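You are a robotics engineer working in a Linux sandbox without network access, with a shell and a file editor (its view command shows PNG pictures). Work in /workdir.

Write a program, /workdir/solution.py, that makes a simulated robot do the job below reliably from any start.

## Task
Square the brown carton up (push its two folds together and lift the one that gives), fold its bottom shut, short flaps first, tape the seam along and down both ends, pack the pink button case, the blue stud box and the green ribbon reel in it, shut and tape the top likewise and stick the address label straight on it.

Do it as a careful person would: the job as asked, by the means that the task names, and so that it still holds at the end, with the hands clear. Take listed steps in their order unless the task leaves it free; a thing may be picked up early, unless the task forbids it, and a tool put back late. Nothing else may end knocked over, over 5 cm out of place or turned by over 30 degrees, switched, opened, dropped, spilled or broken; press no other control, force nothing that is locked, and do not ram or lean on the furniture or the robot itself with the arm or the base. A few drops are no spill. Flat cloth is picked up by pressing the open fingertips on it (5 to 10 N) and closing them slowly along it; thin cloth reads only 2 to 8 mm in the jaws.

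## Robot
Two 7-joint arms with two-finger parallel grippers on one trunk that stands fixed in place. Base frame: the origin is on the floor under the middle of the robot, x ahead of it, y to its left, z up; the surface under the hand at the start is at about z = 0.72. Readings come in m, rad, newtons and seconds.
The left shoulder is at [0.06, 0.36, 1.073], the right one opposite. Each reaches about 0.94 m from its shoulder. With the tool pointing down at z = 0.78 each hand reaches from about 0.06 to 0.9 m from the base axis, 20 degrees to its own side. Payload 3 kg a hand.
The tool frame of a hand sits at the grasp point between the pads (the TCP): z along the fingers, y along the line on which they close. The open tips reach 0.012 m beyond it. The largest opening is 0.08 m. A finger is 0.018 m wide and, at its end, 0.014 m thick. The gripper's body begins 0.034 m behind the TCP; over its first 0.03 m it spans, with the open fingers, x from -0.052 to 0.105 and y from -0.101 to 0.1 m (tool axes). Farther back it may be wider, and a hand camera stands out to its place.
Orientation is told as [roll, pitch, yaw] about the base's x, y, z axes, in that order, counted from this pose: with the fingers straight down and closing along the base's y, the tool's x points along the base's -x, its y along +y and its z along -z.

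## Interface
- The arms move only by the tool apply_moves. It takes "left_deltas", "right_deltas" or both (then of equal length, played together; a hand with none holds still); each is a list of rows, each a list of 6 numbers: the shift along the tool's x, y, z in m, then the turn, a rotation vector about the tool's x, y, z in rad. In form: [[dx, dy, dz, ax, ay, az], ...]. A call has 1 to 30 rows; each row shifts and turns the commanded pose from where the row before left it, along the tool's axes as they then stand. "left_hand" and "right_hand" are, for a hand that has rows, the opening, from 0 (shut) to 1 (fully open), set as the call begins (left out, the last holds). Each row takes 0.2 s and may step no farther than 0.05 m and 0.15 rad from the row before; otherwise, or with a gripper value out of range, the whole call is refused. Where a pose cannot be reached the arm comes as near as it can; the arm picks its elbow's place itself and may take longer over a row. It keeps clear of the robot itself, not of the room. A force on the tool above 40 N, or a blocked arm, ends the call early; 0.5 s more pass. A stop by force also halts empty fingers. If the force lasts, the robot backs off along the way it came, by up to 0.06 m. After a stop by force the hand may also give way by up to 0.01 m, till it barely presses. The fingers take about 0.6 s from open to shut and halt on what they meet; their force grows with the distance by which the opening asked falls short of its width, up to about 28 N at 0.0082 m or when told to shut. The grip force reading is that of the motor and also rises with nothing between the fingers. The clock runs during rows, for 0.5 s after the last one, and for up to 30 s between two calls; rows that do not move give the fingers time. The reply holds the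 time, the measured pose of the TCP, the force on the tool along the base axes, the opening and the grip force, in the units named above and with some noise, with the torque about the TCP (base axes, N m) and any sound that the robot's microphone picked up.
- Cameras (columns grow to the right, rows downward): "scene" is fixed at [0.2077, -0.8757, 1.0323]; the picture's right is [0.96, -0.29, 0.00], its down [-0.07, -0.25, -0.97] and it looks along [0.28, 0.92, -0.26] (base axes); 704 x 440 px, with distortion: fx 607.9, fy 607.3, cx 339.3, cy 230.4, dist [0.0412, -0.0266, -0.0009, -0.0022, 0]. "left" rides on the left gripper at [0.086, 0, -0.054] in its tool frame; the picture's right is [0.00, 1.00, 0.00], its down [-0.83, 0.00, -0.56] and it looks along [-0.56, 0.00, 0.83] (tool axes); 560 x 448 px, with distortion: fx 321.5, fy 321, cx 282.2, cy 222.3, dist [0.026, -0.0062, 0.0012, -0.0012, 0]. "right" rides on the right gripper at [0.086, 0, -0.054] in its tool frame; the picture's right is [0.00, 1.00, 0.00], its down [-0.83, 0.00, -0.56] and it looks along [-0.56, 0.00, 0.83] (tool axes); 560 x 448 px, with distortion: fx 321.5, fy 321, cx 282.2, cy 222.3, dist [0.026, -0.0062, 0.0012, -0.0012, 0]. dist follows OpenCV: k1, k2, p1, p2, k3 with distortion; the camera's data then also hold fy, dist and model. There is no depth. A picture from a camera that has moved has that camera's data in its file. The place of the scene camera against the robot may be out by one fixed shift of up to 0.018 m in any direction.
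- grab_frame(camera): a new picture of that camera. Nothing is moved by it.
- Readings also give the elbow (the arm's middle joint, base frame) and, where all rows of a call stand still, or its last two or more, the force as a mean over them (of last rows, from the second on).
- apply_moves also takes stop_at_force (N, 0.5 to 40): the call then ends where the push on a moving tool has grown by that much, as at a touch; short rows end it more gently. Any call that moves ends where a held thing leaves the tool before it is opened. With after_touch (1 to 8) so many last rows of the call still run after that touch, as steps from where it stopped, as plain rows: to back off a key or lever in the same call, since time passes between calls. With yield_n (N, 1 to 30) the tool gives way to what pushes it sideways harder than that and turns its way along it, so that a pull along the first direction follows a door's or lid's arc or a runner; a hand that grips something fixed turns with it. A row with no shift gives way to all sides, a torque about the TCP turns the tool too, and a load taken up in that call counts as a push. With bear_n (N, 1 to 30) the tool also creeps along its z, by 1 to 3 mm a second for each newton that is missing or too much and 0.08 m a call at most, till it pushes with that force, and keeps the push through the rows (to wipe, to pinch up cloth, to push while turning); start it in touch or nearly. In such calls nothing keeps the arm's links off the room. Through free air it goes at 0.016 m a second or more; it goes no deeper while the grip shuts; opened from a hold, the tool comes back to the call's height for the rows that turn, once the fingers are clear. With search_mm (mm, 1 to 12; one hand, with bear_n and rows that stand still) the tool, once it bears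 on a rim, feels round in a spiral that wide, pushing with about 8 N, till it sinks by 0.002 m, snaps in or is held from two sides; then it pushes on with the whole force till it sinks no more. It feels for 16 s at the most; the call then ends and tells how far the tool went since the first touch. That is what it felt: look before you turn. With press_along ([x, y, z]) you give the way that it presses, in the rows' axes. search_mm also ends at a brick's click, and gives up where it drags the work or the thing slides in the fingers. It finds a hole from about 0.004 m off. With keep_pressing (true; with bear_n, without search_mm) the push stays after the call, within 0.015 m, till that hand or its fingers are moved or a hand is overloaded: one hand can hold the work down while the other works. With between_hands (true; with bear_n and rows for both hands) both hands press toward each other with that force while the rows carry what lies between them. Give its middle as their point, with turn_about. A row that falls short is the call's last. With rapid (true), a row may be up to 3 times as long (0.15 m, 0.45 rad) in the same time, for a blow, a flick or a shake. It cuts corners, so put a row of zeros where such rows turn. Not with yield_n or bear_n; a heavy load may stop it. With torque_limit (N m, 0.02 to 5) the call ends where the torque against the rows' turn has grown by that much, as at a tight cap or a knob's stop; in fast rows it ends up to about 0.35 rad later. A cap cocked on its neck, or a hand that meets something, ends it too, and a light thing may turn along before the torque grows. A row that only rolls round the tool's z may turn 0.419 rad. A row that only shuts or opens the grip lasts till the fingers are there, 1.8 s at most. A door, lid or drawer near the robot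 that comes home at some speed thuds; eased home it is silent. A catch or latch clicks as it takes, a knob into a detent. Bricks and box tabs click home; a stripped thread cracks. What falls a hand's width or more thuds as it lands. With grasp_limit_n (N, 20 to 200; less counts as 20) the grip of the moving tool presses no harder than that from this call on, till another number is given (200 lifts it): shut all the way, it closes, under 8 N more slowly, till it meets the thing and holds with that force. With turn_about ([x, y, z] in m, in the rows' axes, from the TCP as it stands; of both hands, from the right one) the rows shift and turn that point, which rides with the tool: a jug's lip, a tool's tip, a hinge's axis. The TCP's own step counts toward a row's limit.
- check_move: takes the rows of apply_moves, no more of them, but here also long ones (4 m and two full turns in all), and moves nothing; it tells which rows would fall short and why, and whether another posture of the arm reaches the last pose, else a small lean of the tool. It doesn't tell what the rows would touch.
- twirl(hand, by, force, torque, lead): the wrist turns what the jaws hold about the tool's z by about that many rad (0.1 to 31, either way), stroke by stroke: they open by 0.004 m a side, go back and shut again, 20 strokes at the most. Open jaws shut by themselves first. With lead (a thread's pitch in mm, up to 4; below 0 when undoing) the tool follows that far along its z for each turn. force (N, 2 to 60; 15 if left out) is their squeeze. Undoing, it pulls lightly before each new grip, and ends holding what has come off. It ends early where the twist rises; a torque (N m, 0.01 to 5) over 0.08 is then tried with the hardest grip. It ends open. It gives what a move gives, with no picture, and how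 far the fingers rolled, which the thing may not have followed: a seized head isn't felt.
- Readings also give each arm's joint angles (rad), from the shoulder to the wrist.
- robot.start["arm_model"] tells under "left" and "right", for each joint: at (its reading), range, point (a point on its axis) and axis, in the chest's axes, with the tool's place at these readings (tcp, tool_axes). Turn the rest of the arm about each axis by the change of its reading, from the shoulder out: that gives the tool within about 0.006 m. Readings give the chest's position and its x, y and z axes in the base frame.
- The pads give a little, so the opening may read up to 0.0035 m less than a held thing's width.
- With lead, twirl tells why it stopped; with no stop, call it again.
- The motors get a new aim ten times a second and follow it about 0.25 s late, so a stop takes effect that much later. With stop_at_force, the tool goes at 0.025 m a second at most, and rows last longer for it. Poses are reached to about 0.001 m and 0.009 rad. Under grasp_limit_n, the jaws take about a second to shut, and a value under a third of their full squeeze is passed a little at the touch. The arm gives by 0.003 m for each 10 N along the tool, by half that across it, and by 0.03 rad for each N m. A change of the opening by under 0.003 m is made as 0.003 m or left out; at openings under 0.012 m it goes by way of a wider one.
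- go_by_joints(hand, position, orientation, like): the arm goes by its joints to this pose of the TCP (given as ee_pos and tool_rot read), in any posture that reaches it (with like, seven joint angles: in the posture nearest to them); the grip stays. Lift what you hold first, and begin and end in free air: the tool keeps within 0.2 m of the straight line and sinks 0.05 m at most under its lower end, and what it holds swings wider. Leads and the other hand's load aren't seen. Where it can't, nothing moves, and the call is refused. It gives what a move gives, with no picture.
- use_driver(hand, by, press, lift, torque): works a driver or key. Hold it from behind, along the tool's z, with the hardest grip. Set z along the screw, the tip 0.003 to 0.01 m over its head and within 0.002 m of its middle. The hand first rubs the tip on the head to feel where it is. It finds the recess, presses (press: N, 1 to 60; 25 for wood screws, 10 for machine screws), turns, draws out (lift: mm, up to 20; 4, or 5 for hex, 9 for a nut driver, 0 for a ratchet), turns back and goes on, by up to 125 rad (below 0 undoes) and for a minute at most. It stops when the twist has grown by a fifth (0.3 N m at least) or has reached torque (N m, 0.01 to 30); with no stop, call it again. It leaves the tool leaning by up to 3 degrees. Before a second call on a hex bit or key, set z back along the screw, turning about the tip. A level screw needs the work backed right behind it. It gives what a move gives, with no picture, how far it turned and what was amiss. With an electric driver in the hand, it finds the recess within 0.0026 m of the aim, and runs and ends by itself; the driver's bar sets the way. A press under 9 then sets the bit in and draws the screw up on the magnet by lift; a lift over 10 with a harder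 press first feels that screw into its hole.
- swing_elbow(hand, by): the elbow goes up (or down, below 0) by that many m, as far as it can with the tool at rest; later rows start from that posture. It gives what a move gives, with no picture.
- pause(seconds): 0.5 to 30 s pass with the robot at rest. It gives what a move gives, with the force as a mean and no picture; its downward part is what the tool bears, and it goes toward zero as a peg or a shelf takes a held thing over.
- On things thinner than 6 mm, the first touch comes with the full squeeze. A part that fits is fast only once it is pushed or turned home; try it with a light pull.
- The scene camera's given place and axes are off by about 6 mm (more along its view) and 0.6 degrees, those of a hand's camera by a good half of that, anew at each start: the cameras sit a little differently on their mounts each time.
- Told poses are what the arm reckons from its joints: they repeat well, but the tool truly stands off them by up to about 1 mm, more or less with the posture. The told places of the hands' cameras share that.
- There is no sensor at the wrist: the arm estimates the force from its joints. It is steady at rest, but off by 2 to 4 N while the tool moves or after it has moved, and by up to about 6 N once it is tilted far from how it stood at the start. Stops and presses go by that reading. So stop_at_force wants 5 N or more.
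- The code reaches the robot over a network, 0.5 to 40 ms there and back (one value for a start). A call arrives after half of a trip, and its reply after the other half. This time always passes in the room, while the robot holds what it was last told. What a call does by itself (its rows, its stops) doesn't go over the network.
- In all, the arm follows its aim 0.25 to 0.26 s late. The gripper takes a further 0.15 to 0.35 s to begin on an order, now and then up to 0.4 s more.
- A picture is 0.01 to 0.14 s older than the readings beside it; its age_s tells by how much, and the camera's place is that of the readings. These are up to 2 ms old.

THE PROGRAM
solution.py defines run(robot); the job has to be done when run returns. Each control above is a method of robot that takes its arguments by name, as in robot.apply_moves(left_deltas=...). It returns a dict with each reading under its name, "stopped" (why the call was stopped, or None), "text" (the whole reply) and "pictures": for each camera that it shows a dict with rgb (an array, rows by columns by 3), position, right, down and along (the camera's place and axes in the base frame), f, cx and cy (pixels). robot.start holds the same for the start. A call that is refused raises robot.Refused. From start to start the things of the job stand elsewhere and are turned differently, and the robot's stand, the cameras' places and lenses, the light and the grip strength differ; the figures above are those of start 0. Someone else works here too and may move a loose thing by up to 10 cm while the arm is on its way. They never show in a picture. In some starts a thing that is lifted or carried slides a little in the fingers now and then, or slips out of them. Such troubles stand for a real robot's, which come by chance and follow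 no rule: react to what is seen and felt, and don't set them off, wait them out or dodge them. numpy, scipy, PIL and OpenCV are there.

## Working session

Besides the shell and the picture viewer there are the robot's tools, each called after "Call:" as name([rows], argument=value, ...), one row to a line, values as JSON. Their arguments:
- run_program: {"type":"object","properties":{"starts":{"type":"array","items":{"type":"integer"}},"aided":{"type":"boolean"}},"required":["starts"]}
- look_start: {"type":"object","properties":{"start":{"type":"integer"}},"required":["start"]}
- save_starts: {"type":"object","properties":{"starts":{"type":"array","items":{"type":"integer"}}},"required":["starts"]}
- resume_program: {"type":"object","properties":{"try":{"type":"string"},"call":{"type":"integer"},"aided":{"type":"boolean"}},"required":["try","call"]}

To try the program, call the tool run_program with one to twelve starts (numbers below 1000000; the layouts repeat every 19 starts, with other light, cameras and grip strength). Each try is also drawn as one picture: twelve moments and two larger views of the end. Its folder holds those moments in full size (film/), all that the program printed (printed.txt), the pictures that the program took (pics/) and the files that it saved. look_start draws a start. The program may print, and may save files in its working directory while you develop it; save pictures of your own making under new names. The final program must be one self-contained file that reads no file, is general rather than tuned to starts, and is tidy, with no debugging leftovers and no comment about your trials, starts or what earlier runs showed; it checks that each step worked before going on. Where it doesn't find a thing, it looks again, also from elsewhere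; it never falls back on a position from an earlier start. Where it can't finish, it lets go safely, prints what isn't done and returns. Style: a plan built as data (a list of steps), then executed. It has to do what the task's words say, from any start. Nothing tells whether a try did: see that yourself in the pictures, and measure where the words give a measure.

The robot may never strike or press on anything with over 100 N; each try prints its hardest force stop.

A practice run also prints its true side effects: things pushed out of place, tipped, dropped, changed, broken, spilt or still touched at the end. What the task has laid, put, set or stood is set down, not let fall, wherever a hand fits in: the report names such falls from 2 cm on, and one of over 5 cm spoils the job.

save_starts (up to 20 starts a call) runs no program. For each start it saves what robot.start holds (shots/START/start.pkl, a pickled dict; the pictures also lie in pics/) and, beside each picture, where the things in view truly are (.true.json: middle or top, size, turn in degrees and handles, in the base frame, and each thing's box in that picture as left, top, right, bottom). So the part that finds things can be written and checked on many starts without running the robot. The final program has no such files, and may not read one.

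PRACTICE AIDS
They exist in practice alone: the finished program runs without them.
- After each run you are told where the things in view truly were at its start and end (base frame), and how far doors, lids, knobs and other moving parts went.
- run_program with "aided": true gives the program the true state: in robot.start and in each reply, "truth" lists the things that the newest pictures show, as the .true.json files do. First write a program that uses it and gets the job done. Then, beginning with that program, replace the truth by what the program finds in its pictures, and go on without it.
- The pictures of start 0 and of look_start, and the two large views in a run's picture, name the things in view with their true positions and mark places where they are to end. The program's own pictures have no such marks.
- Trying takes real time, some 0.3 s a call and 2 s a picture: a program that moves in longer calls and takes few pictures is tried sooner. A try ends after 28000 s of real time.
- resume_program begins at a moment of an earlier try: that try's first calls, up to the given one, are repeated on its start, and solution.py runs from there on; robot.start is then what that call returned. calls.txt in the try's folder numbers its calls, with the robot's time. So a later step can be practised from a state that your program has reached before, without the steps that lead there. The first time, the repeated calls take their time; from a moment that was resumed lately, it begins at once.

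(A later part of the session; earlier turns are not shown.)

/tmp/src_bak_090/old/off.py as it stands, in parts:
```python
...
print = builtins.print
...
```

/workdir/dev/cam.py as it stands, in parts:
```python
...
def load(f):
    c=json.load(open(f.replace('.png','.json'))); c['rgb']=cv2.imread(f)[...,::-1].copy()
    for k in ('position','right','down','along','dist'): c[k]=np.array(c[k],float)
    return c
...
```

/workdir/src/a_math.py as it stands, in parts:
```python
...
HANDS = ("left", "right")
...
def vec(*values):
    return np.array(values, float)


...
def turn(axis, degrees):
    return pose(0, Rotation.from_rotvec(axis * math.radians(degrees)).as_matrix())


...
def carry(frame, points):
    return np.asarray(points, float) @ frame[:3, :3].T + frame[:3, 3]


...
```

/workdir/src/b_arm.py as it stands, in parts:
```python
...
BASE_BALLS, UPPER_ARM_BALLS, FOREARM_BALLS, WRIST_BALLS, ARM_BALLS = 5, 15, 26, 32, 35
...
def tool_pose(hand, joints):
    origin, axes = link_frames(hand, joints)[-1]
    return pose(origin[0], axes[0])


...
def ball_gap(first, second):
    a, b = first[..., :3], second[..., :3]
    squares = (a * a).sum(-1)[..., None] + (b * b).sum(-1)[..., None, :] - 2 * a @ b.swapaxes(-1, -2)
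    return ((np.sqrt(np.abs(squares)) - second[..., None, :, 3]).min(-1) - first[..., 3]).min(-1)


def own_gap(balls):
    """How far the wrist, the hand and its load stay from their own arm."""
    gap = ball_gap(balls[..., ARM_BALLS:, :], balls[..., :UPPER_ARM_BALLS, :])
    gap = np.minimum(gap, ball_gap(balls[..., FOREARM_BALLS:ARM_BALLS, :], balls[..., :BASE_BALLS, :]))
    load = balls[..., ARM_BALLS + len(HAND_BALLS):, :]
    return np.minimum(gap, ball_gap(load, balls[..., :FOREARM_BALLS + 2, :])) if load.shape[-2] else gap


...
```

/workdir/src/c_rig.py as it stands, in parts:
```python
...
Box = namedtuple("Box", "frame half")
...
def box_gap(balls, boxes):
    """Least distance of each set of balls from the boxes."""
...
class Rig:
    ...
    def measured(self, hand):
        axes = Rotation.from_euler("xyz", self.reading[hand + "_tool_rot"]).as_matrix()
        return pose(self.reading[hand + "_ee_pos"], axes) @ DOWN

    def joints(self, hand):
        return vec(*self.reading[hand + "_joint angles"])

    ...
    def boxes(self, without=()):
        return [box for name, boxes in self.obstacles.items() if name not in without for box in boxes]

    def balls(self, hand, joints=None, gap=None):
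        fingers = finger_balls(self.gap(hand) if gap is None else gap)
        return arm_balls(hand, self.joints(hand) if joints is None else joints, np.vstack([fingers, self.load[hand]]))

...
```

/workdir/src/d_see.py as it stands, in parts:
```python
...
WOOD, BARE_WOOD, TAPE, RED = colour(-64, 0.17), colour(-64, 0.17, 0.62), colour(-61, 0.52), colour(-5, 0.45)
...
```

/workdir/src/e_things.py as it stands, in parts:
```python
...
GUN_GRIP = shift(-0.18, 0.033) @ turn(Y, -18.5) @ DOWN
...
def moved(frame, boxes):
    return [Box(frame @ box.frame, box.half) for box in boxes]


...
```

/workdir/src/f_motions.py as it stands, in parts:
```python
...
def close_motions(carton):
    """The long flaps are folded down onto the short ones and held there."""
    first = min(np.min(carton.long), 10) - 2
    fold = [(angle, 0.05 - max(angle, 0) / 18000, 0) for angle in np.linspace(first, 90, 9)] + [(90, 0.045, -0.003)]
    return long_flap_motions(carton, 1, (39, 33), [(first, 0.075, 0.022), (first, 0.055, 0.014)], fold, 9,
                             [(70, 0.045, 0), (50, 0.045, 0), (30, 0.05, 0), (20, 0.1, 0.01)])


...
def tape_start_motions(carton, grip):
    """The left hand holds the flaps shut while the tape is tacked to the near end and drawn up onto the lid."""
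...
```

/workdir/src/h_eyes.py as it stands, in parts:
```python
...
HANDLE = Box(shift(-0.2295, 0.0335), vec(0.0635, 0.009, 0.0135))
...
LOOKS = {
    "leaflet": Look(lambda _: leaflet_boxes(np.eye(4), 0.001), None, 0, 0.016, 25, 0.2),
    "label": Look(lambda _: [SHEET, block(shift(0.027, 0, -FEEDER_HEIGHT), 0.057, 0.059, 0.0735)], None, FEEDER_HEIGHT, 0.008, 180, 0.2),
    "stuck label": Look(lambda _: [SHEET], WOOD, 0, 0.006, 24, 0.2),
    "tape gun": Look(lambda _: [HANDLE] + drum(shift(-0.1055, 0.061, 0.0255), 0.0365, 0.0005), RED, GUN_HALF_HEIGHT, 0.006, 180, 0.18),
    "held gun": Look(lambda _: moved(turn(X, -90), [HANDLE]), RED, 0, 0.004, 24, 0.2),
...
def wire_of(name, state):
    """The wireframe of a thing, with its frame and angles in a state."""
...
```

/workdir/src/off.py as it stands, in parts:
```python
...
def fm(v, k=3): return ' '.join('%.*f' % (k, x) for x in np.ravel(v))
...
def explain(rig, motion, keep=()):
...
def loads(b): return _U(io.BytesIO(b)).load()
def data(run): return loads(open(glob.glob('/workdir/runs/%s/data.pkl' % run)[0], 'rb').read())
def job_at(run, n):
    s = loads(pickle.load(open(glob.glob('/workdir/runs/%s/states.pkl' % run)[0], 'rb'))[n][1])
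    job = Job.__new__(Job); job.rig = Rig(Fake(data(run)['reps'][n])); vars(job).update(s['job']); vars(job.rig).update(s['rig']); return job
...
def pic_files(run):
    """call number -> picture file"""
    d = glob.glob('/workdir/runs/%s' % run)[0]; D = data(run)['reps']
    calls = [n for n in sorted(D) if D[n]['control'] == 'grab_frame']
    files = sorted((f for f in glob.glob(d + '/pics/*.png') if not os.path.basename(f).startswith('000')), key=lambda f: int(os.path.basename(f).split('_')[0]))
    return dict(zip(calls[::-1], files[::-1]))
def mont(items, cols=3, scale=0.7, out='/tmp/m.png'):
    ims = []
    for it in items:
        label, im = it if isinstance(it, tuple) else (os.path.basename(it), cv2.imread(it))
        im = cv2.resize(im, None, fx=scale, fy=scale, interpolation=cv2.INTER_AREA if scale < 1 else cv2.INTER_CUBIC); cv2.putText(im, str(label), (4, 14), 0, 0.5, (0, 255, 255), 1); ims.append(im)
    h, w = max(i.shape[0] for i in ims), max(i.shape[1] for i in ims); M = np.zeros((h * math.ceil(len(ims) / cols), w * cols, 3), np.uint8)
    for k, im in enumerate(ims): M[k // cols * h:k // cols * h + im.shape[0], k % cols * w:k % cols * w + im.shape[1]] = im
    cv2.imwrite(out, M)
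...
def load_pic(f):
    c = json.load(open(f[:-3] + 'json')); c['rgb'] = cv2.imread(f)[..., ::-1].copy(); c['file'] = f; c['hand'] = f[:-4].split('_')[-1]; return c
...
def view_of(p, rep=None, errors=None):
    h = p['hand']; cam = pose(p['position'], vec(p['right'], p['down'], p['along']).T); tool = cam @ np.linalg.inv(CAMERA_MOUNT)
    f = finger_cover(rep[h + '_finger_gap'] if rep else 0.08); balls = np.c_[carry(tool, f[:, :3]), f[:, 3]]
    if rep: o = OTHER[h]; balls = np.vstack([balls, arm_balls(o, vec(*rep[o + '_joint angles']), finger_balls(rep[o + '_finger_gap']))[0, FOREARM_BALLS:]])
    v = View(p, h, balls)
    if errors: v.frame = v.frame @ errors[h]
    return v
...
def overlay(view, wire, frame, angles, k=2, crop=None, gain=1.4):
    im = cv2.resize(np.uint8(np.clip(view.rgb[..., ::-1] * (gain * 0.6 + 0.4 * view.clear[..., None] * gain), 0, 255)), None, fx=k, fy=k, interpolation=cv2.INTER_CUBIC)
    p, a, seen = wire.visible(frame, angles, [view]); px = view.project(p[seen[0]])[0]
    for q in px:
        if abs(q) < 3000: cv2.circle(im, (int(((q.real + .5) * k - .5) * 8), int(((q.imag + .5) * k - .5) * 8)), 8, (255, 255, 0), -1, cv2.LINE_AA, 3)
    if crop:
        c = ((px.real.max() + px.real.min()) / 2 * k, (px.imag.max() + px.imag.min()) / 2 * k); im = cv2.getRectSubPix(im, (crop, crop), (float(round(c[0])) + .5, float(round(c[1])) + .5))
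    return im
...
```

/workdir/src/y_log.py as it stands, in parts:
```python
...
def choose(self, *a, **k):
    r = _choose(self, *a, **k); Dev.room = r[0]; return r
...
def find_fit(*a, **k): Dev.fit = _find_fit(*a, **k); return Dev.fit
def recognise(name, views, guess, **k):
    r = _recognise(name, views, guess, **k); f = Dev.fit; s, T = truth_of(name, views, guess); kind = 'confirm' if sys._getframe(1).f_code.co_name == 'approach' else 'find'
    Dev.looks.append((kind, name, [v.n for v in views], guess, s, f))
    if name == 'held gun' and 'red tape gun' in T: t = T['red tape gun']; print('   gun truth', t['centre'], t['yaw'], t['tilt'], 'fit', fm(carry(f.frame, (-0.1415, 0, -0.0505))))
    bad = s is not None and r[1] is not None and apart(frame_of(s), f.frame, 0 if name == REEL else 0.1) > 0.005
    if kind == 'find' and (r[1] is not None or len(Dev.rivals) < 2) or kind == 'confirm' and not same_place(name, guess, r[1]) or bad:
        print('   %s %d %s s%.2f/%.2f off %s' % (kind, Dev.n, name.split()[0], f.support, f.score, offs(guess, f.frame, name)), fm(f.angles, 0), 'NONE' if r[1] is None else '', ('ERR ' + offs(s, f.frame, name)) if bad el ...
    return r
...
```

```bash
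cd /workdir/src; cat off.py | cut -c1-220; cat g_layout.py
```

```text
"""offline helpers: exec(open('/workdir/src/off.py').read())"""
import os, sys, builtins, pickle, glob, time
os.makedirs('/tmp/off', exist_ok=True); os.chdir('/tmp/off')
for f in sorted(glob.glob('/workdir/src/[a-w]_*.py')): exec(compile(open(f).read(), f, 'exec'))
np.set_printoptions(precision=4, suppress=True, linewidth=160)
def fm(v, k=3): return ' '.join('%.*f' % (k, x) for x in np.ravel(v))
class Fake:
    class Refused(Exception): pass
    def __init__(s, start): s.start = start
def rig_at(run, n):
    d = glob.glob('/workdir/runs/%s*' % run)[0]
    return Rig(Fake(pickle.load(open(d + '/reps.pkl', 'rb'))[n]))
TRUTH = pickle.load(open('/workdir/src/truth19.pkl', 'rb'))
def truth_room(rig, L):
    rig.obstacles['table'] = [Box(shift(L[0] - 0.2, L[1] - 0.6, 0.62), vec(0.29, 1.01, 0.1))]
    rig.obstacles['leaflet'] = leaflet_boxes(shift(L[0] - 0.098, L[1], 0.72))
    rig.obstacles['clutter'] = [Box(shift(L[0] + x, L[1] + y, 0.72), vec(0.022, 0.022, 0.11)) for x, y in ((-0.161, -0.408), (-0.241, -0.45), (-0.161, -0.493))]
def true_frames(T):
    F = lambda n, z, a=0: place(*T[n]['centre'][:2], z, T[n]['yaw'] + a)
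    out = {n: F(n, 0.72 + h[2]) for n, h in GOODS.items() if n in T}
    if 'red tape gun' in T: out['gun'] = F('red tape gun', 0.749) @ shift(0.1415, -0.0505)
    if 'address label' in T: out['label'] = F('address label', 0.795, 90)
    if 'brown carton' in T: out['flat'] = F('brown carton', 0.72, 90)
    return out
def fake_rig(st):
    rig = rig_at('078', 520); T = TRUTH[st]
    for h in HANDS: rig.reading[h + '_joint angles'] = list(REST); rig.aim[h] = tool_pose(h, REST); rig.reading[h + '_finger_gap'] = 0.08
    rig.L = T['leaflet']['centre']; truth_room(rig, rig.L); rig.F = true_frames(T)
    rig.obstacles['gun'] = gun_boxes(rig.F['gun']); rig.obstacles['feeder'] = feeder_boxes(rig.F['label'])
    return rig
def explain(rig, motion, keep=()):
    if motion is None: return 'unreachable'
    room, goals = rig.rate(motion, keep); work = motion.work; paths = paths_of(motion.legs)
    if goals is None: return 'unreachable'
    steps = subdivide({h: p[0] for h, p in paths.items()}, paths, 0.03, 0.14); out = []; B = {}
    for h in paths:
        on = subdivide({h: paths[h][-1]}, {h: motion.onward.get(h, paths[h][-1:])}, 0.03, 0.14)[h]
        q = follow(h, goals.get(h, rig.joints(h)), steps[h] + on)[0]; b = rig.balls(h, q, rig.widest(h, motion)); n = len(b); B[h] = b[:len(steps[h]) + 1]
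        for name, boxes in rig.obstacles.items():
            hi = WRIST_BALLS if name in work else ARM_BALLS + len(HAND_BALLS) if (name == 'table' and work) else b.shape[1]
            g = box_gap(b[:, BASE_BALLS:hi, None], boxes); k = np.unravel_index(g.argmin(), g.shape); out.append((g.min(), '%s:%s b%d @%d%%' % (h[0], name, k[1] + BASE_BALLS, 100 * k[0] / n)))
        g = own_gap(b); out.append((g.min(), '%s:own @%d%%' % (h[0], 100 * g.argmin() / n)))
        mg = joint_margin(q).min(); sw = np.abs(np.diff(q, axis=0)).max(); extra = locals().get('extra', '') + (' [%s m%.2f s%.1f]' % (h[0], mg, sw) if mg < 0.1 or sw > 0.5 else '')
    if len(paths) == 2: g = ball_gap(B['left'], B['right']) - ARMS_APART; out.append((g.min(), 'arms @%d%%' % (100 * g.argmin() / len(g))))
    return '; '.join('%d %s' % (1000 * g, t) for g, t in sorted(out)[:2]) + extra
def ev(rig, boxes, motions, gun=False, **k):
    rig.obstacles['carton'] = boxes; g = rig.obstacles['gun']
    if gun: rig.load['right'] = held(GUN_BALLS, GUN_GRIP); del rig.obstacles['gun']; rig.reading['right_finger_gap'] = 0.022
    r, q, m = rig.choose(motions, **k); rig.last = (m, explain(rig, m) if getattr(rig, 'loud', 0) else '')
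    rig.load['right'] = NOTHING; rig.obstacles['gun'] = g; rig.reading['right_finger_gap'] = 0.08
    return r
def sv(rig, c, f, *a, **k): return ev(rig, standing_boxes(c), f(c, *a), **k)
def ogrid(title, xs, ys, fs):
    print(title, '  cols y =', fm(ys, 2))
    for x in xs: print('  x=%.2f ' % x + ' | '.join(' '.join(('%3d' % max(-99, 1000 * r) if r > -0.9 else '  .') for r in (f(x, y) for y in ys)) for f in fs), flush=True)
class _U(pickle.Unpickler):
    def persistent_load(self, i): return None if i[0] == 'rig' else globals()[i[0]](*i[1])
import io
def loads(b): return _U(io.BytesIO(b)).load()
def data(run): return loads(open(glob.glob('/workdir/runs/%s/data.pkl' % run)[0], 'rb').read())
def job_at(run, n):
    s = loads(pickle.load(open(glob.glob('/workdir/runs/%s/states.pkl' % run)[0], 'rb'))[n][1])
    job = Job.__new__(Job); job.rig = Rig(Fake(data(run)['reps'][n])); vars(job).update(s['job']); vars(job.rig).update(s['rig']); return job
def trace(run, a, b, hands=HANDS, frame=None):
    D = data(run)['reps']
    for n in range(a, b + 1):
        r = D[n]
        if r['control'] == 'grab_frame': continue
        for h in hands:
            aim = D[n + 1]['aim'][h] if n + 1 in D else r['aim'][h]; p = vec(*r[h + '_ee_pos'])
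            print(n, r['control'][:5], 't=%.1f' % r['t'], h[0], 'p', fm(p, 4), 'e', fm((p - aim[:3, 3]) * 1000, 1), 'F', fm(r[h + '_wrist_force'], 1), 'g', r[h + '_finger_gap'], 'q', fm(r[h + '_joint angles'], 2) if join
def pic_files(run):
    """call number -> picture file"""
    d = glob.glob('/workdir/runs/%s' % run)[0]; D = data(run)['reps']
    calls = [n for n in sorted(D) if D[n]['control'] == 'grab_frame']
    files = sorted((f for f in glob.glob(d + '/pics/*.png') if not os.path.basename(f).startswith('000')), key=lambda f: int(os.path.basename(f).split('_')[0]))
    return dict(zip(calls[::-1], files[::-1]))
def mont(items, cols=3, scale=0.7, out='/tmp/m.png'):
    ims = []
    for it in items:
        label, im = it if isinstance(it, tuple) else (os.path.basename(it), cv2.imread(it))
        im = cv2.resize(im, None, fx=scale, fy=scale, interpolation=cv2.INTER_AREA if scale < 1 else cv2.INTER_CUBIC); cv2.putText(im, str(label), (4, 14), 0, 0.5, (0, 255, 255), 1); ims.append(im)
    h, w = max(i.shape[0] for i in ims), max(i.shape[1] for i in ims); M = np.zeros((h * math.ceil(len(ims) / cols), w * cols, 3), np.uint8)
    for k, im in enumerate(ims): M[k // cols * h:k // cols * h + im.shape[0], k % cols * w:k % cols * w + im.shape[1]] = im
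    cv2.imwrite(out, M)
def show(run, calls, **k):
    P = pic_files(run); mont([(n, cv2.imread(P[n])) for n in calls if n in P], **k)
import json
def load_pic(f):
    c = json.load(open(f[:-3] + 'json')); c['rgb'] = cv2.imread(f)[..., ::-1].copy(); c['file'] = f; c['hand'] = f[:-4].split('_')[-1]; return c
def survey_pics(st):
    d = glob.glob('/workdir/runs/07[01]_start%d' % st)[0]
    return [load_pic(f) for f in sorted(glob.glob(d + '/pics/*.png')) if not os.path.basename(f).startswith('000')]
def view_of(p, rep=None, errors=None):
    h = p['hand']; cam = pose(p['position'], vec(p['right'], p['down'], p['along']).T); tool = cam @ np.linalg.inv(CAMERA_MOUNT)
    f = finger_cover(rep[h + '_finger_gap'] if rep else 0.08); balls = np.c_[carry(tool, f[:, :3]), f[:, 3]]
    if rep: o = OTHER[h]; balls = np.vstack([balls, arm_balls(o, vec(*rep[o + '_joint angles']), finger_balls(rep[o + '_finger_gap']))[0, FOREARM_BALLS:]])
    v = View(p, h, balls)
    if errors: v.frame = v.frame @ errors[h]
    return v
class Run:
    def __init__(s, name):
        s.name = name; s.D = data(name); s.P = pic_files(name); f = '/tmp/off/cal_%s.pkl' % name
        if not os.path.exists(f): pickle.dump(mount_errors([view_of(load_pic(s.P[n]), s.D['reps'][n]) for n in sorted(s.P)[:6]]), open(f, 'wb'))
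        s.errors = pickle.load(open(f, 'rb'))
    def views(s, calls): return [view_of(load_pic(s.P[n]), s.D['reps'][n], s.errors) for n in calls]
def overlay(view, wire, frame, angles, k=2, crop=None, gain=1.4):
    im = cv2.resize(np.uint8(np.clip(view.rgb[..., ::-1] * (gain * 0.6 + 0.4 * view.clear[..., None] * gain), 0, 255)), None, fx=k, fy=k, interpolation=cv2.INTER_CUBIC)
    p, a, seen = wire.visible(frame, angles, [view]); px = view.project(p[seen[0]])[0]
    for q in px:
        if abs(q) < 3000: cv2.circle(im, (int(((q.real + .5) * k - .5) * 8), int(((q.imag + .5) * k - .5) * 8)), 8, (255, 255, 0), -1, cv2.LINE_AA, 3)
    if crop:
        c = ((px.real.max() + px.real.min()) / 2 * k, (px.imag.max() + px.imag.min()) / 2 * k); im = cv2.getRectSubPix(im, (crop, crop), (float(round(c[0])) + .5, float(round(c[1])) + .5))
    return im
def surveyed(run, k=0):
    """a Job after the survey of a run, without the places"""
    f = '/tmp/off/sv_%s_%d.pkl' % (run, k); D = data(run); P = pic_files(run); calls = sorted(P)[9 * k:9 * k + 9]
    job = Job(Fake(D['reps'][calls[-1]]))
    if not os.path.exists(f):
        job.eyes.sweep = lambda **_: [view_of(load_pic(P[n]), D['reps'][n]) for n in calls]
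        found = job.eyes.survey(0); pickle.dump((found, {n: [tuple(b) for b in bs] for n, bs in job.rig.obstacles.items()}, job.eyes.table), open(f, 'wb'))
    found, obs, job.eyes.table = pickle.load(open(f, 'rb')); job.rig.obstacles = {n: [Box(*b) for b in bs] for n, bs in obs.items()}
    for n, s in found.items(): job.note(n, s)
    for h in HANDS: job.rig.reading[h + '_joint angles'] = list(REST); job.rig.aim[h] = tool_pose(h, REST)
    return job
def layout_job(st):
    """a Job after a survey from the pictures of 070/071, with true cones"""
    f = '/tmp/off/lay_%d.pkl' % st
    if not os.path.exists(f):
        P = survey_pics(st); V = [view_of(P[k]) for k in (0, 1, 2, 4, 5, 6)]; E = pickle.load(open('/tmp/off/cal_s%d.pkl' % st, 'rb'))
        for v in V: v.frame = v.frame @ E[v.hand]
        t = table_corner(V); pickle.dump((t, {n: discover(n, V, t) for n in SIGNS}), open(f, 'wb'))
    table, found = pickle.load(open(f, 'rb')); rig = fake_rig(st); job = Job(rig.robot); job.rig = job.eyes.rig = rig; job.eyes.table = table
    rig.obstacles.update(table=table_boxes(table), wall=wall_boxes(table), leaflet=leaflet_boxes(found.pop('leaflet')))
    rig.obstacles['clutter'] += [Box(shift(rig.L[0] + x, rig.L[1] + y, 0.72), vec(0.025, 0.025, 0.012)) for x, y in ((-0.331, -0.412), (-0.326, -0.5), (-0.406, -0.46))]
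    for n, s in found.items(): job.note(n, s)
    return job


# ---------------------------------------------------------------- choice of the places to work at

Places = namedtuple("Places", "flat work flip")
Trial = namedtuple("Trial", "carton motions gun", defaults=(False,))
SPARE = 0.018
SPREAD = -55


def surface_points(boxes, spacing=0.02):
    """Points on the boxes' upright faces, as balls without size."""
    points = []
    for frame, half in boxes:
        grid = np.array(list(itertools.product(*(np.linspace(-1, 1, math.ceil(2 * size / spacing) + 1) for size in half))))
        points.append(carry(frame, grid[np.abs(grid[:, :2]).max(1) == 1] * half))
    return np.pad(np.vstack(points), ((0, 0), (0, 1)))


def sweep_boxes(boxes_at, start, end, count=5):
    return [box for part in np.linspace(0, 1, count) for box in boxes_at(blend(start, end, part))]


class Planner:
    """Tries motions out on a copy of the rig, in which the arms rest and the goods are left out."""

    def __init__(self, rig):
        self.rig = copy.copy(rig)
        self.room = {name: boxes for name, boxes in rig.obstacles.items() if name not in GOODS and name != "carton"}
        self.table = self.room["table"][0]

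    def attempt(self, trial, goods=None):
        rig = self.rig
        rig.obstacles = {name: boxes for name, boxes in self.room.items() if name != "gun" or not trial.gun}
        rig.obstacles.update(goods or {}, carton=trial.carton)
        rig.load = {"left": NOTHING, "right": held(GUN_BALLS, GUN_GRIP) if trial.gun else NOTHING}
        rig.reading = {hand + "_joint angles": REST for hand in HANDS}
        rig.reading.update(left_finger_gap=FULL_GAP, right_finger_gap=HANDLE_WIDTH if trial.gun else FULL_GAP)
        room, _, motion = rig.choose(trial.motions, enough=SPARE)
        return room, motion

    def margin(self, boxes, overhang=0.0):
        """How far the boxes stay from the table's edges and from the things that are not to be moved."""
        points = surface_points(boxes)
        inside = (self.table.half[:2] - np.abs(carry(np.linalg.inv(self.table.frame), points[:, :3])[:, :2])).min()
        return min(inside + overhang, box_gap(points, [box for name in self.room if name != "table" for box in self.room[name]]))

    def best_place(self, candidates, margin_at, trials_at):
        """The first candidate with room to spare for all its trials, else the roomiest; and what sweeps over the table there."""
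        best = (0.0, None, None)
        for frame in candidates:
            room, swept = min(margin_at(frame), SPARE), []
            for trial in trials_at(frame):
                if room <= best[0] + 0.001:
                    break
                clearance, motion = self.attempt(trial)
                room = min(room, clearance)
                if motion:
                    swept += [surface_points(trial.carton)] + [balls.reshape(-1, 4) for balls in self.rig.hand_balls(motion)]
            if room > best[0] + 0.001:
                best = (room, frame, np.vstack(swept))
            if best[0] >= SPARE - 0.003:
                break
        if best[1] is None:
            raise Trouble("there is no room on the table to work in")
        return best[1:]

    @staticmethod
    def around(x, y, yaw, steps):
        """Places on the table near a preferred one, the nearest first."""
        offsets = sorted(itertools.product(range(-2, 3), repeat=3), key=lambda each: sum(abs(k) ** 1.5 for k in each))
        return [place(x + a * steps[0], y + b * steps[1], TABLE, yaw + c * steps[2]) for a, b, c in offsets]

    def work_place(self, front, middle):
        """Where the flaps are folded and taped and the goods are packed: turned a little, for the sake of the gun hand."""
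        def trials(frame):
            tube = turned(frame, np.eye(4))
            yield Trial(tube_boxes(tube), stand_motions(tube, frame))
            for rim, long in ((UPRIGHT, SPREAD), (BOTTOM_UP, 0)):
                shut, opened = Standing(frame, rim, 90, 90), Standing(frame, rim, 0, long)
                yield Trial(standing_boxes(shut), tape_start_motions(shut, GUN_GRIP), True)
                yield Trial(standing_boxes(opened), tuck_motions(opened))
                yield Trial(standing_boxes(opened._replace(short=90)), close_motions(opened))
                yield Trial(standing_boxes(shut), tape_end_motions(shut, GUN_GRIP), True)
            opened = Standing(frame, UPRIGHT, 0, 0)
            yield Trial(standing_boxes(opened), spread_motions(opened))

        x = max(front + 0.115, 0.4)
        return self.best_place(self.around(x, middle, -16 - 160 * (x - 0.4), (0.012, 0.025, 5)),
                               lambda frame: self.margin(standing_boxes(Standing(frame, UPRIGHT, 0, 0)), 0.01), trials)

    def flip_place(self, work):
        def trials(frame):
            taped = Standing(turned(work, frame), BOTTOM_UP, 90, 90)
            yield Trial(standing_boxes(taped), lay_motions(taped.frame, frame))
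            yield Trial(tube_boxes(frame, BOTTOM_UP / 2), raise_motions(frame, work))
            yield Trial(standing_boxes(taped._replace(frame=work)), push_motions(taped._replace(frame=work), taped.frame))

        return self.best_place(self.around(work[0, 3] + 0.04, work[1, 3], 0, (0.02, 0.02, 4)),
                               lambda frame: self.margin(tube_boxes(frame, 0.1)), trials)

    def flat_place(self, flat, work, front, middle):
        """Where the carton is squared: where it lies if there is room, else it is dragged."""
        def trials(frame):
            yield Trial(flat_boxes(frame), square_motions(frame))
            yield Trial(tube_boxes(frame @ SQUARED), stand_motions(frame @ SQUARED, work))
            if frame is not flat:
                yield Trial(sweep_boxes(flat_boxes, flat, frame), drag_motions(flat, frame))

        def margin(frame):
            return SPARE if frame is flat else self.margin(sweep_boxes(flat_boxes, blend(flat, frame, 0.3), frame), 0.06) + 0.008

        return self.best_place([flat] + self.around(max(front + 0.115, 0.375), middle + 0.085, 3, (0.02, 0.022, 7)), margin, trials)

    def places(self, flat, gun, label):
        """The three places, and the balls of all that will sweep over the table at the goods' height."""
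        front = self.table.frame[0, 3] - self.table.half[0]
        middle = (gun[1, 3] + label[1, 3]) / 2 + 0.02
        work, swept_work = self.work_place(front, middle)
        flip, swept_flip = self.flip_place(work)
        squaring, swept_flat = self.flat_place(flat, work, front, middle)
        fetching = [balls.reshape(-1, 4) for motion in (*gun_motions(gun, 0), *peel_motions(label))
                    for balls in self.rig.hand_balls(motion)]
        swept = np.vstack([swept_work, swept_flip, swept_flat, surface_points(sweep_boxes(tube_boxes, squaring @ SQUARED, work)), *fetching])
        return Places(squaring, work, flip), swept[swept[:, 2] - swept[:, 3] < TABLE + 0.05]

    def access(self, name, frame, work, others):
        """The room for taking one of the goods from there once the open carton stands at the work place."""
        return self.attempt(Trial(standing_boxes(Standing(work, UPRIGHT, 0, SPREAD)), pick_motions(name, frame)), others)[0]

    def free_spots(self, name, frame, swept, crowd):
        """Places for one of the goods that are clear of the swept balls and the crowd of boxes, the nearest first."""
        grid = frame[:3, 3] + vec(*itertools.product(np.arange(-0.3, 0.3, 0.015), np.arange(-0.75, 0.75, 0.015), [0]))
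        probes = np.pad(grid, ((0, 0), (0, 1)), constant_values=GOODS[name][1])[:, None]
        fixed = [box for key in self.room if key != "table" for box in self.room[key]]
        free = (box_gap(probes, fixed + crowd) > 0.012) & (box_gap(probes - (0, 0, 0.03, GOODS[name][1]), [self.table]) < -0.01)
        grid = grid[free][ball_gap(probes[free], swept) > 0.012]
        grid = grid[np.argsort(np.linalg.norm(grid - frame[:3, 3], axis=1))]
        while len(grid):
            spots = (place(*grid[0], yaw_of(frame) + angle) for angle in (0, 30, -30, 60, -60, 90)[:1 if name == REEL else None])
            spots = [spot for spot in spots if self.margin(boxes := goods_boxes(name, spot)) > 0.014
                     and box_gap(surface_points(boxes), crowd) > 0.02 and box_gap(swept, boxes) > 0.018]
            yield from spots
            grid = grid[np.linalg.norm(grid - grid[0], axis=1) > (0.025 if spots else 0)]
```

```bash
cd /workdir; cat > /tmp/g.py <<'E'
exec(open('/workdir/src/off.py').read())
ims=[]
for run,n in (('092_start20',186),('092_start23',204),('092_start25',203),('092_start22',190)):
    D=data(run); st=pickle.load(open('/workdir/runs/%s/states.pkl'%run,'rb')); err=loads(st[max(k for k in st if k<n)][1])['eyes']['errors']
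    v=view_of(load_pic(pic_files(run)[n]),D['reps'][n],err)
    L=[l for l in D['looks'] if l[1]=='held gun' and l[2]==[n]][0]
    w,fr,an=wire_of('held gun',L[3])
    ims+=[(run,overlay(v,w,L[5].frame,an,2,560)),('red',cv2.getRectSubPix(cv2.resize(np.uint8(255*RED(v.tones)),None,fx=2,fy=2),(560,560),(560,448))[...,None].repeat(3,2))]
mont(ims,4,0.75)
E
python3 /tmp/g.py
```

```text
(no output)
```

View /tmp/m.png

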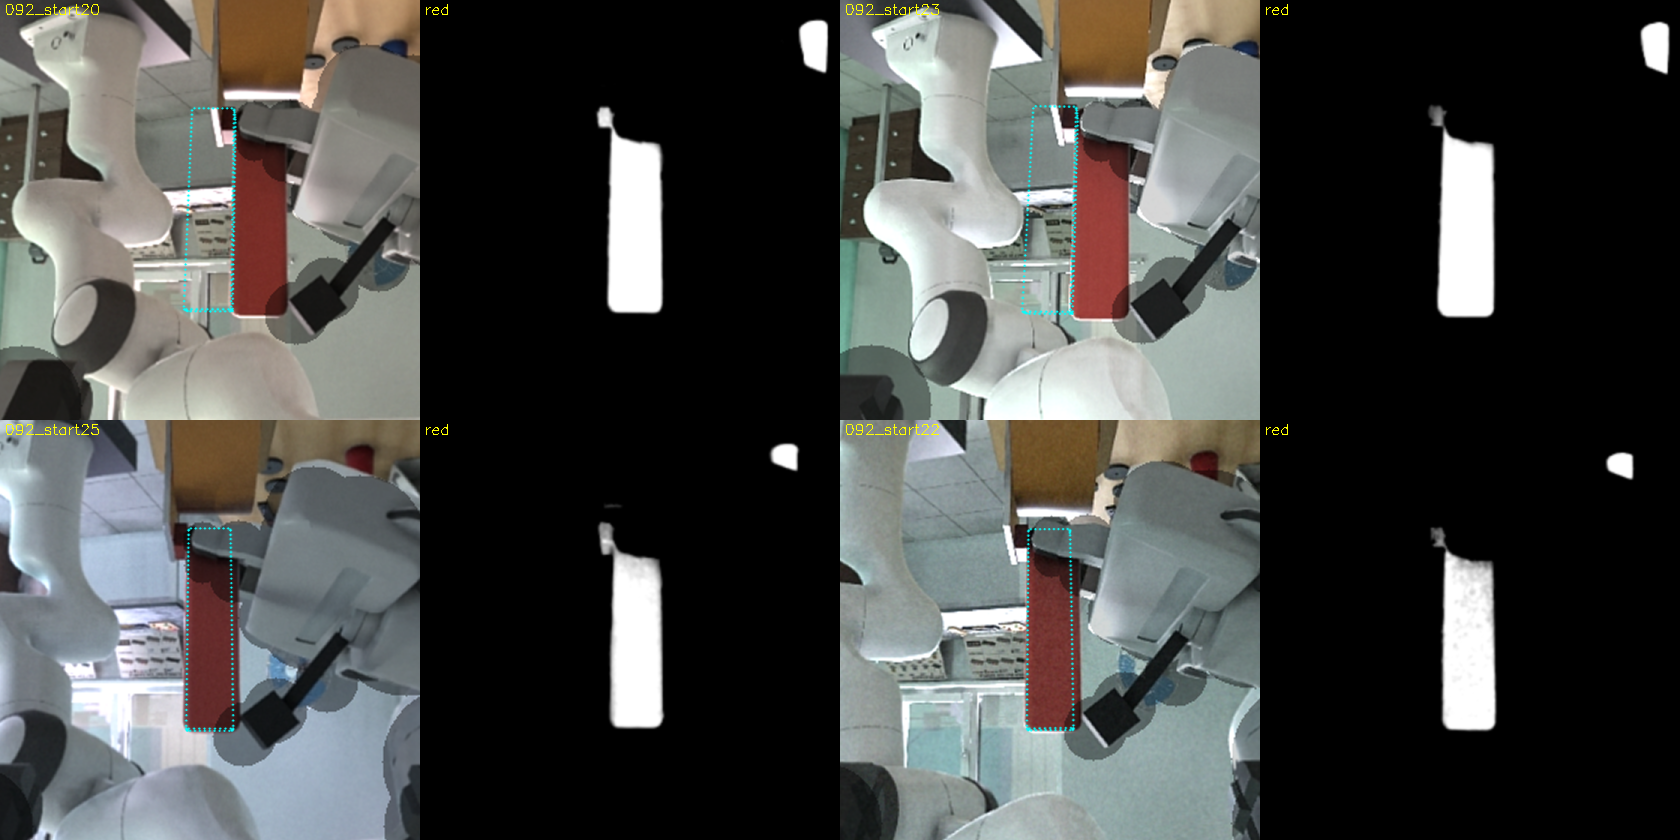

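```bash
cd /workdir; cat > /tmp/g.py <<'E'
exec(open('/workdir/src/off.py').read())
C=[]
for run in ('091_start16','092_start20','092_start23','092_start25','092_start22','092_start26'):
    D=data(run); st=pickle.load(open('/workdir/runs/%s/states.pkl'%run,'rb')); err=loads(st[max(st)][1])['eyes']['errors']
    for L in [l for l in D['looks'] if l[1]=='held gun'][:2]:
        n=L[2][0]; C.append((run,view_of(load_pic(pic_files(run)[n]),D['reps'][n],err),L[3],D['truths'][n]['red tape gun']['centre']))
for hz,hx in ((0.0135,0.0635),(0.015,0.0635),(0.0155,0.0635),(0.016,0.0635),(0.0165,0.0635),(0.017,0.0635)):
    H=Box(HANDLE.frame,vec(hx,0.009,hz)); LOOKS['held gun']=LOOKS['held gun']._replace(shape=lambda _: moved(turn(X,-90),[H]))
    out=[]
    for run,v,g,t in C:
        f=find_fit('held gun',[v],g,0.03); d=np.linalg.inv(g)@f.frame
        e=(carry(f.frame,(-0.1415,0,-0.0505))-t)@g[:3,:3]
        out.append('%.2f %s'%(f.support,fm(e[:2]*1000,0)))
    print(hz,' | '.join(out))
E
python3 /tmp/g.py; cat src/e_things.py | sed -n 95,141p
```

```text
0.0135 0.38 -1 -2 | 0.29 2 -30 | 0.28 2 -31 | 0.28 3 -30 | 0.29 2 -30 | 0.39 0 -2 | 0.39 0 -1 | 0.37 -0 -2 | 0.37 1 -1 | 0.38 -2 -2 | 0.38 -2 -2
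0.015 0.54 -1 -0 | 0.49 -0 -1 | 0.46 -1 -2 | 0.49 1 -1 | 0.51 -0 -1 | 0.56 0 0 | 0.55 0 0 | 0.52 -0 0 | 0.52 1 0 | 0.51 -1 -1 | 0.51 -2 -0
0.0155 0.54 -1 0 | 0.53 -0 -1 | 0.51 -2 -1 | 0.53 1 -1 | 0.55 -0 -1 | 0.52 0 0 | 0.51 0 1 | 0.52 -0 -0 | 0.52 1 1 | 0.54 -1 -0 | 0.54 -2 0
0.016 0.49 -1 1 | 0.52 -1 -0 | 0.51 -2 -1 | 0.52 1 -0 | 0.52 -0 -0 | 0.44 0 1 | 0.43 0 2 | 0.49 -0 1 | 0.48 1 1 | 0.50 -1 0 | 0.52 -2 1
0.0165 0.42 -1 2 | 0.45 -1 0 | 0.46 -2 -1 | 0.45 1 0 | 0.45 -0 0 | 0.41 0 1 | 0.41 0 2 | 0.42 -0 2 | 0.41 1 2 | 0.43 -2 1 | 0.45 -2 1
0.017 0.39 -1 2 | 0.40 -1 1 | 0.40 -2 1 | 0.39 1 1 | 0.40 -0 1 | 0.41 0 2 | 0.40 0 3 | 0.38 -0 2 | 0.38 1 2 | 0.39 -1 1 | 0.40 -2 2
def held(balls, grip):
    """Balls of a thing as they ride with the tool that holds it."""
    return np.c_[carry(np.linalg.inv(grip), balls[:, :3]), balls[:, 3]]


def goods_balls(name):
    half = GOODS[name]
    return np.array([(x, y, 0, half[2] * 1.2) for x in np.linspace(-1, 1, 3) * (half[0] - half[2])
                     for y in vec(-1, 1) * (half[1] - half[2])])


def panels(shear, bottom=(0, 0, 0, 0), top=(0, 0, 0, 0)):
    """The carton's walls and flaps as it lies on a long wall, with its top toward x and its short walls risen by the shear.

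    The flaps' angles go round the tube: under, left, upper, right.
    """
    boxes, corner = [], shift(0, -LEFT_FOLD, BOARD)
    for index, bend in enumerate((180 - shear, shear) * 2):
        width, half_height = (SHORT_WALL, WALL / 2 - 0.004) if index % 2 else (2 * LEFT_FOLD, WALL / 2)
        middle = corner @ shift(0, width / 2, -BOARD / 2)
        boxes.append(Box(middle, vec(half_height, width / 2, BOARD / 2)))
        for spin, angles in ((180, bottom), (0, top)):
            flap = middle @ turn(Z, spin) @ shift(half_height) @ turn(Y, -angles[index]) @ shift(FLAP / 2)
            boxes.append(Box(flap, vec(FLAP / 2, width / 2 - 0.003, BOARD / 2)))
        corner = corner @ shift(y=width) @ turn(X, bend)
    return boxes


def moved(frame, boxes):
    return [Box(frame @ box.frame, box.half) for box in boxes]


def tube_panels(shear, *flaps, **named):
    """The same, counted from the place under the tube's middle."""
    return moved(shift(y=SHORT_WALL / 2 * cos(shear)), panels(shear, *flaps, **named))


def standing_panels(rim, angles):
    """The angles are the upper long flaps' and short flaps', and the shear."""
    (far, near, left, right, shear), up = angles, 1 if rim == UPRIGHT else -1
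    upper, lower = (far, left, near, right) if up == 1 else (near, left, far, right), (90 if up == 1 else 0,) * 4
    return moved(shift(z=rim - WALL / 2) @ turn(Y, -90 * up) @ shift(z=-HALF_WIDTH), tube_panels(shear, *(lower, upper)[::up]))


def drum(frame, radius, half_height, count=8):
    half = vec(radius * cos(90 / count), radius * sin(90 / count), half_height)
    return [Box(frame @ turn(Z, 180 * k / count), half) for k in range(count)]
```

```bash
cd /workdir; cat > /tmp/r.py <<'E'
exec(open('/workdir/src/off.py').read())
def case(run,n0,n,mk):
    job=job_at(run,n0); rig=job.rig; D=data(run); rig.reading=dict(D['reps'][n]); rig.aim={h:rig.measured(h) for h in HANDS}
    room,goals,m=rig.choose(mk(job))
    print(run,'room',room,explain(rig,m))
    for h in HANDS: print('  ',h,'now',fm(rig.joints(h),2),'goal',fm(goals[h],2), 'tool',fm(tool_pose(h,goals[h])[:3,3]))
    B={h:rig.balls(h,goals[h]) for h in HANDS}; N={h:rig.balls(h) for h in HANDS}
    print('   goal-goal',ball_gap(B['left'],B['right'][0]),'l goal-r now',ball_gap(B['left'],N['right'][0]),'r goal-l now',ball_gap(B['right'],N['left'][0]))
    for h in HANDS: print('   ',h,'clear at goal',box_gap(B[h][:,BASE_BALLS:],rig.boxes()),own_gap(B[h]))
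    return job,goals
shut=lambda job: job.where['carton']._replace(short=90,long=90)
case('092_start22',182,190,lambda job: tape_start_motions(shut(job),GUN_GRIP))
case('092_start26',197,205,lambda job: tape_start_motions(shut(job),GUN_GRIP))
case('092_start25',195,203,lambda job: tape_start_motions(shut(job),GUN_GRIP))
case('092_start24',176,176,lambda job: close_motions(job.where['carton']))
E
python3 /tmp/r.py; grep -n "REFUSED\|Could" runs/092_start22/log.txt | head -3; sed -n 188,204p runs/092_start22/calls.txt | cut -c1-200
```

```text
092_start22 room 0.030267898 -15 arms @80%; 62 r:own @70% [r m0.03 s0.1]
   left now 0.65 -0.26 -0.42 2.05 0.71 1.41 -1.75 goal 1.73 0.81 -0.77 1.36 0.10 1.17 1.61 tool 0.389 -0.280 0.983
   right now 0.75 0.46 -0.46 1.58 0.81 2.27 0.68 goal 2.51 -1.34 -1.52 1.67 -0.10 1.85 1.61 tool 0.449 -0.053 1.104
   goal-goal [0.0153] l goal-r now [0.0041] r goal-l now [0.1296]
    left clear at goal [0.0414] [0.1319]
    right clear at goal [0.012] [0.1266]
092_start26 room 0.015961532 15 arms @0%; 26 l:stand b13 @92% [r m0.03 s0.1]
   left now -0.77 0.28 0.96 1.55 0.55 1.60 -1.80 goal -1.16 -1.12 1.78 1.59 0.86 1.12 0.80 tool 0.459 -0.219 0.983
   right now 0.79 0.92 -0.83 1.03 1.37 2.50 0.89 goal -0.32 1.36 1.53 1.15 -0.11 1.96 1.61 tool 0.543 0.000 1.104
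   goal-goal [0.021] l goal-r now [-0.0533] r goal-l now [0.1282]
    left clear at goal [0.0387] [0.1472]
    right clear at goal [0.012] [0.1266]
092_start25 room 0.040973023 40 arms @96%; 53 l:stand b19 @92% [r m0.03 s0.1]
   left now 0.51 -0.28 -0.45 2.05 0.67 1.53 -1.84 goal 1.65 0.50 -0.59 1.73 -0.20 1.02 1.74 tool 0.390 -0.205 0.983
   right now 1.02 0.67 -0.78 1.40 1.09 2.38 0.73 goal -0.43 1.32 1.57 1.53 -0.07 1.80 1.61 tool 0.449 0.023 1.104
   goal-goal [0.0508] l goal-r now [-0.0277] r goal-l now [0.1283]
    left clear at goal [0.0405] [0.1305]
    right clear at goal [0.012] [0.1266]
092_start24 room 0.032275736 9 arms @0%; 76 r:carton b31 @69%
   left now 0.19 0.30 1.00 1.75 -0.27 1.22 0.21 goal 0.13 1.20 1.64 1.99 -1.86 1.67 1.83 tool 0.291 -0.241 1.015
   right now 0.24 -0.91 -0.20 2.73 -0.15 1.30 -0.90 goal 1.96 -0.66 -1.74 1.97 -0.25 1.66 0.71 tool 0.507 -0.303 1.015
   goal-goal [0.0144] l goal-r now [0.0497] r goal-l now [0.0954]
    left clear at goal [0.0566] [0.1299]
    right clear at goal [0.0565] [0.1494]
24:Could not tape the bottom: the arms find no way to their places
33:Could not tape the bottom: the arms find no way to their places
41:Could not tape the bottom: the arms find no way to their places
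188 371.3 s go_by_joints
189 373.2 s apply_moves
190 373.2 s grab_frame
191 376.9 s apply_moves
192 380.0 s go_by_joints
193 382.2 s go_by_joints
194 384.5 s go_by_joints
195 386.3 s go_by_joints
196 388.1 s go_by_joints
197 390.8 s apply_moves
198 392.3 s apply_moves
199 393.4 s apply_moves
200 395.0 s pause
201 397.1 s apply_moves
202 400.3 s go_by_joints
203 401.9 s go_by_joints
204 403.4 s go_by_joints
```

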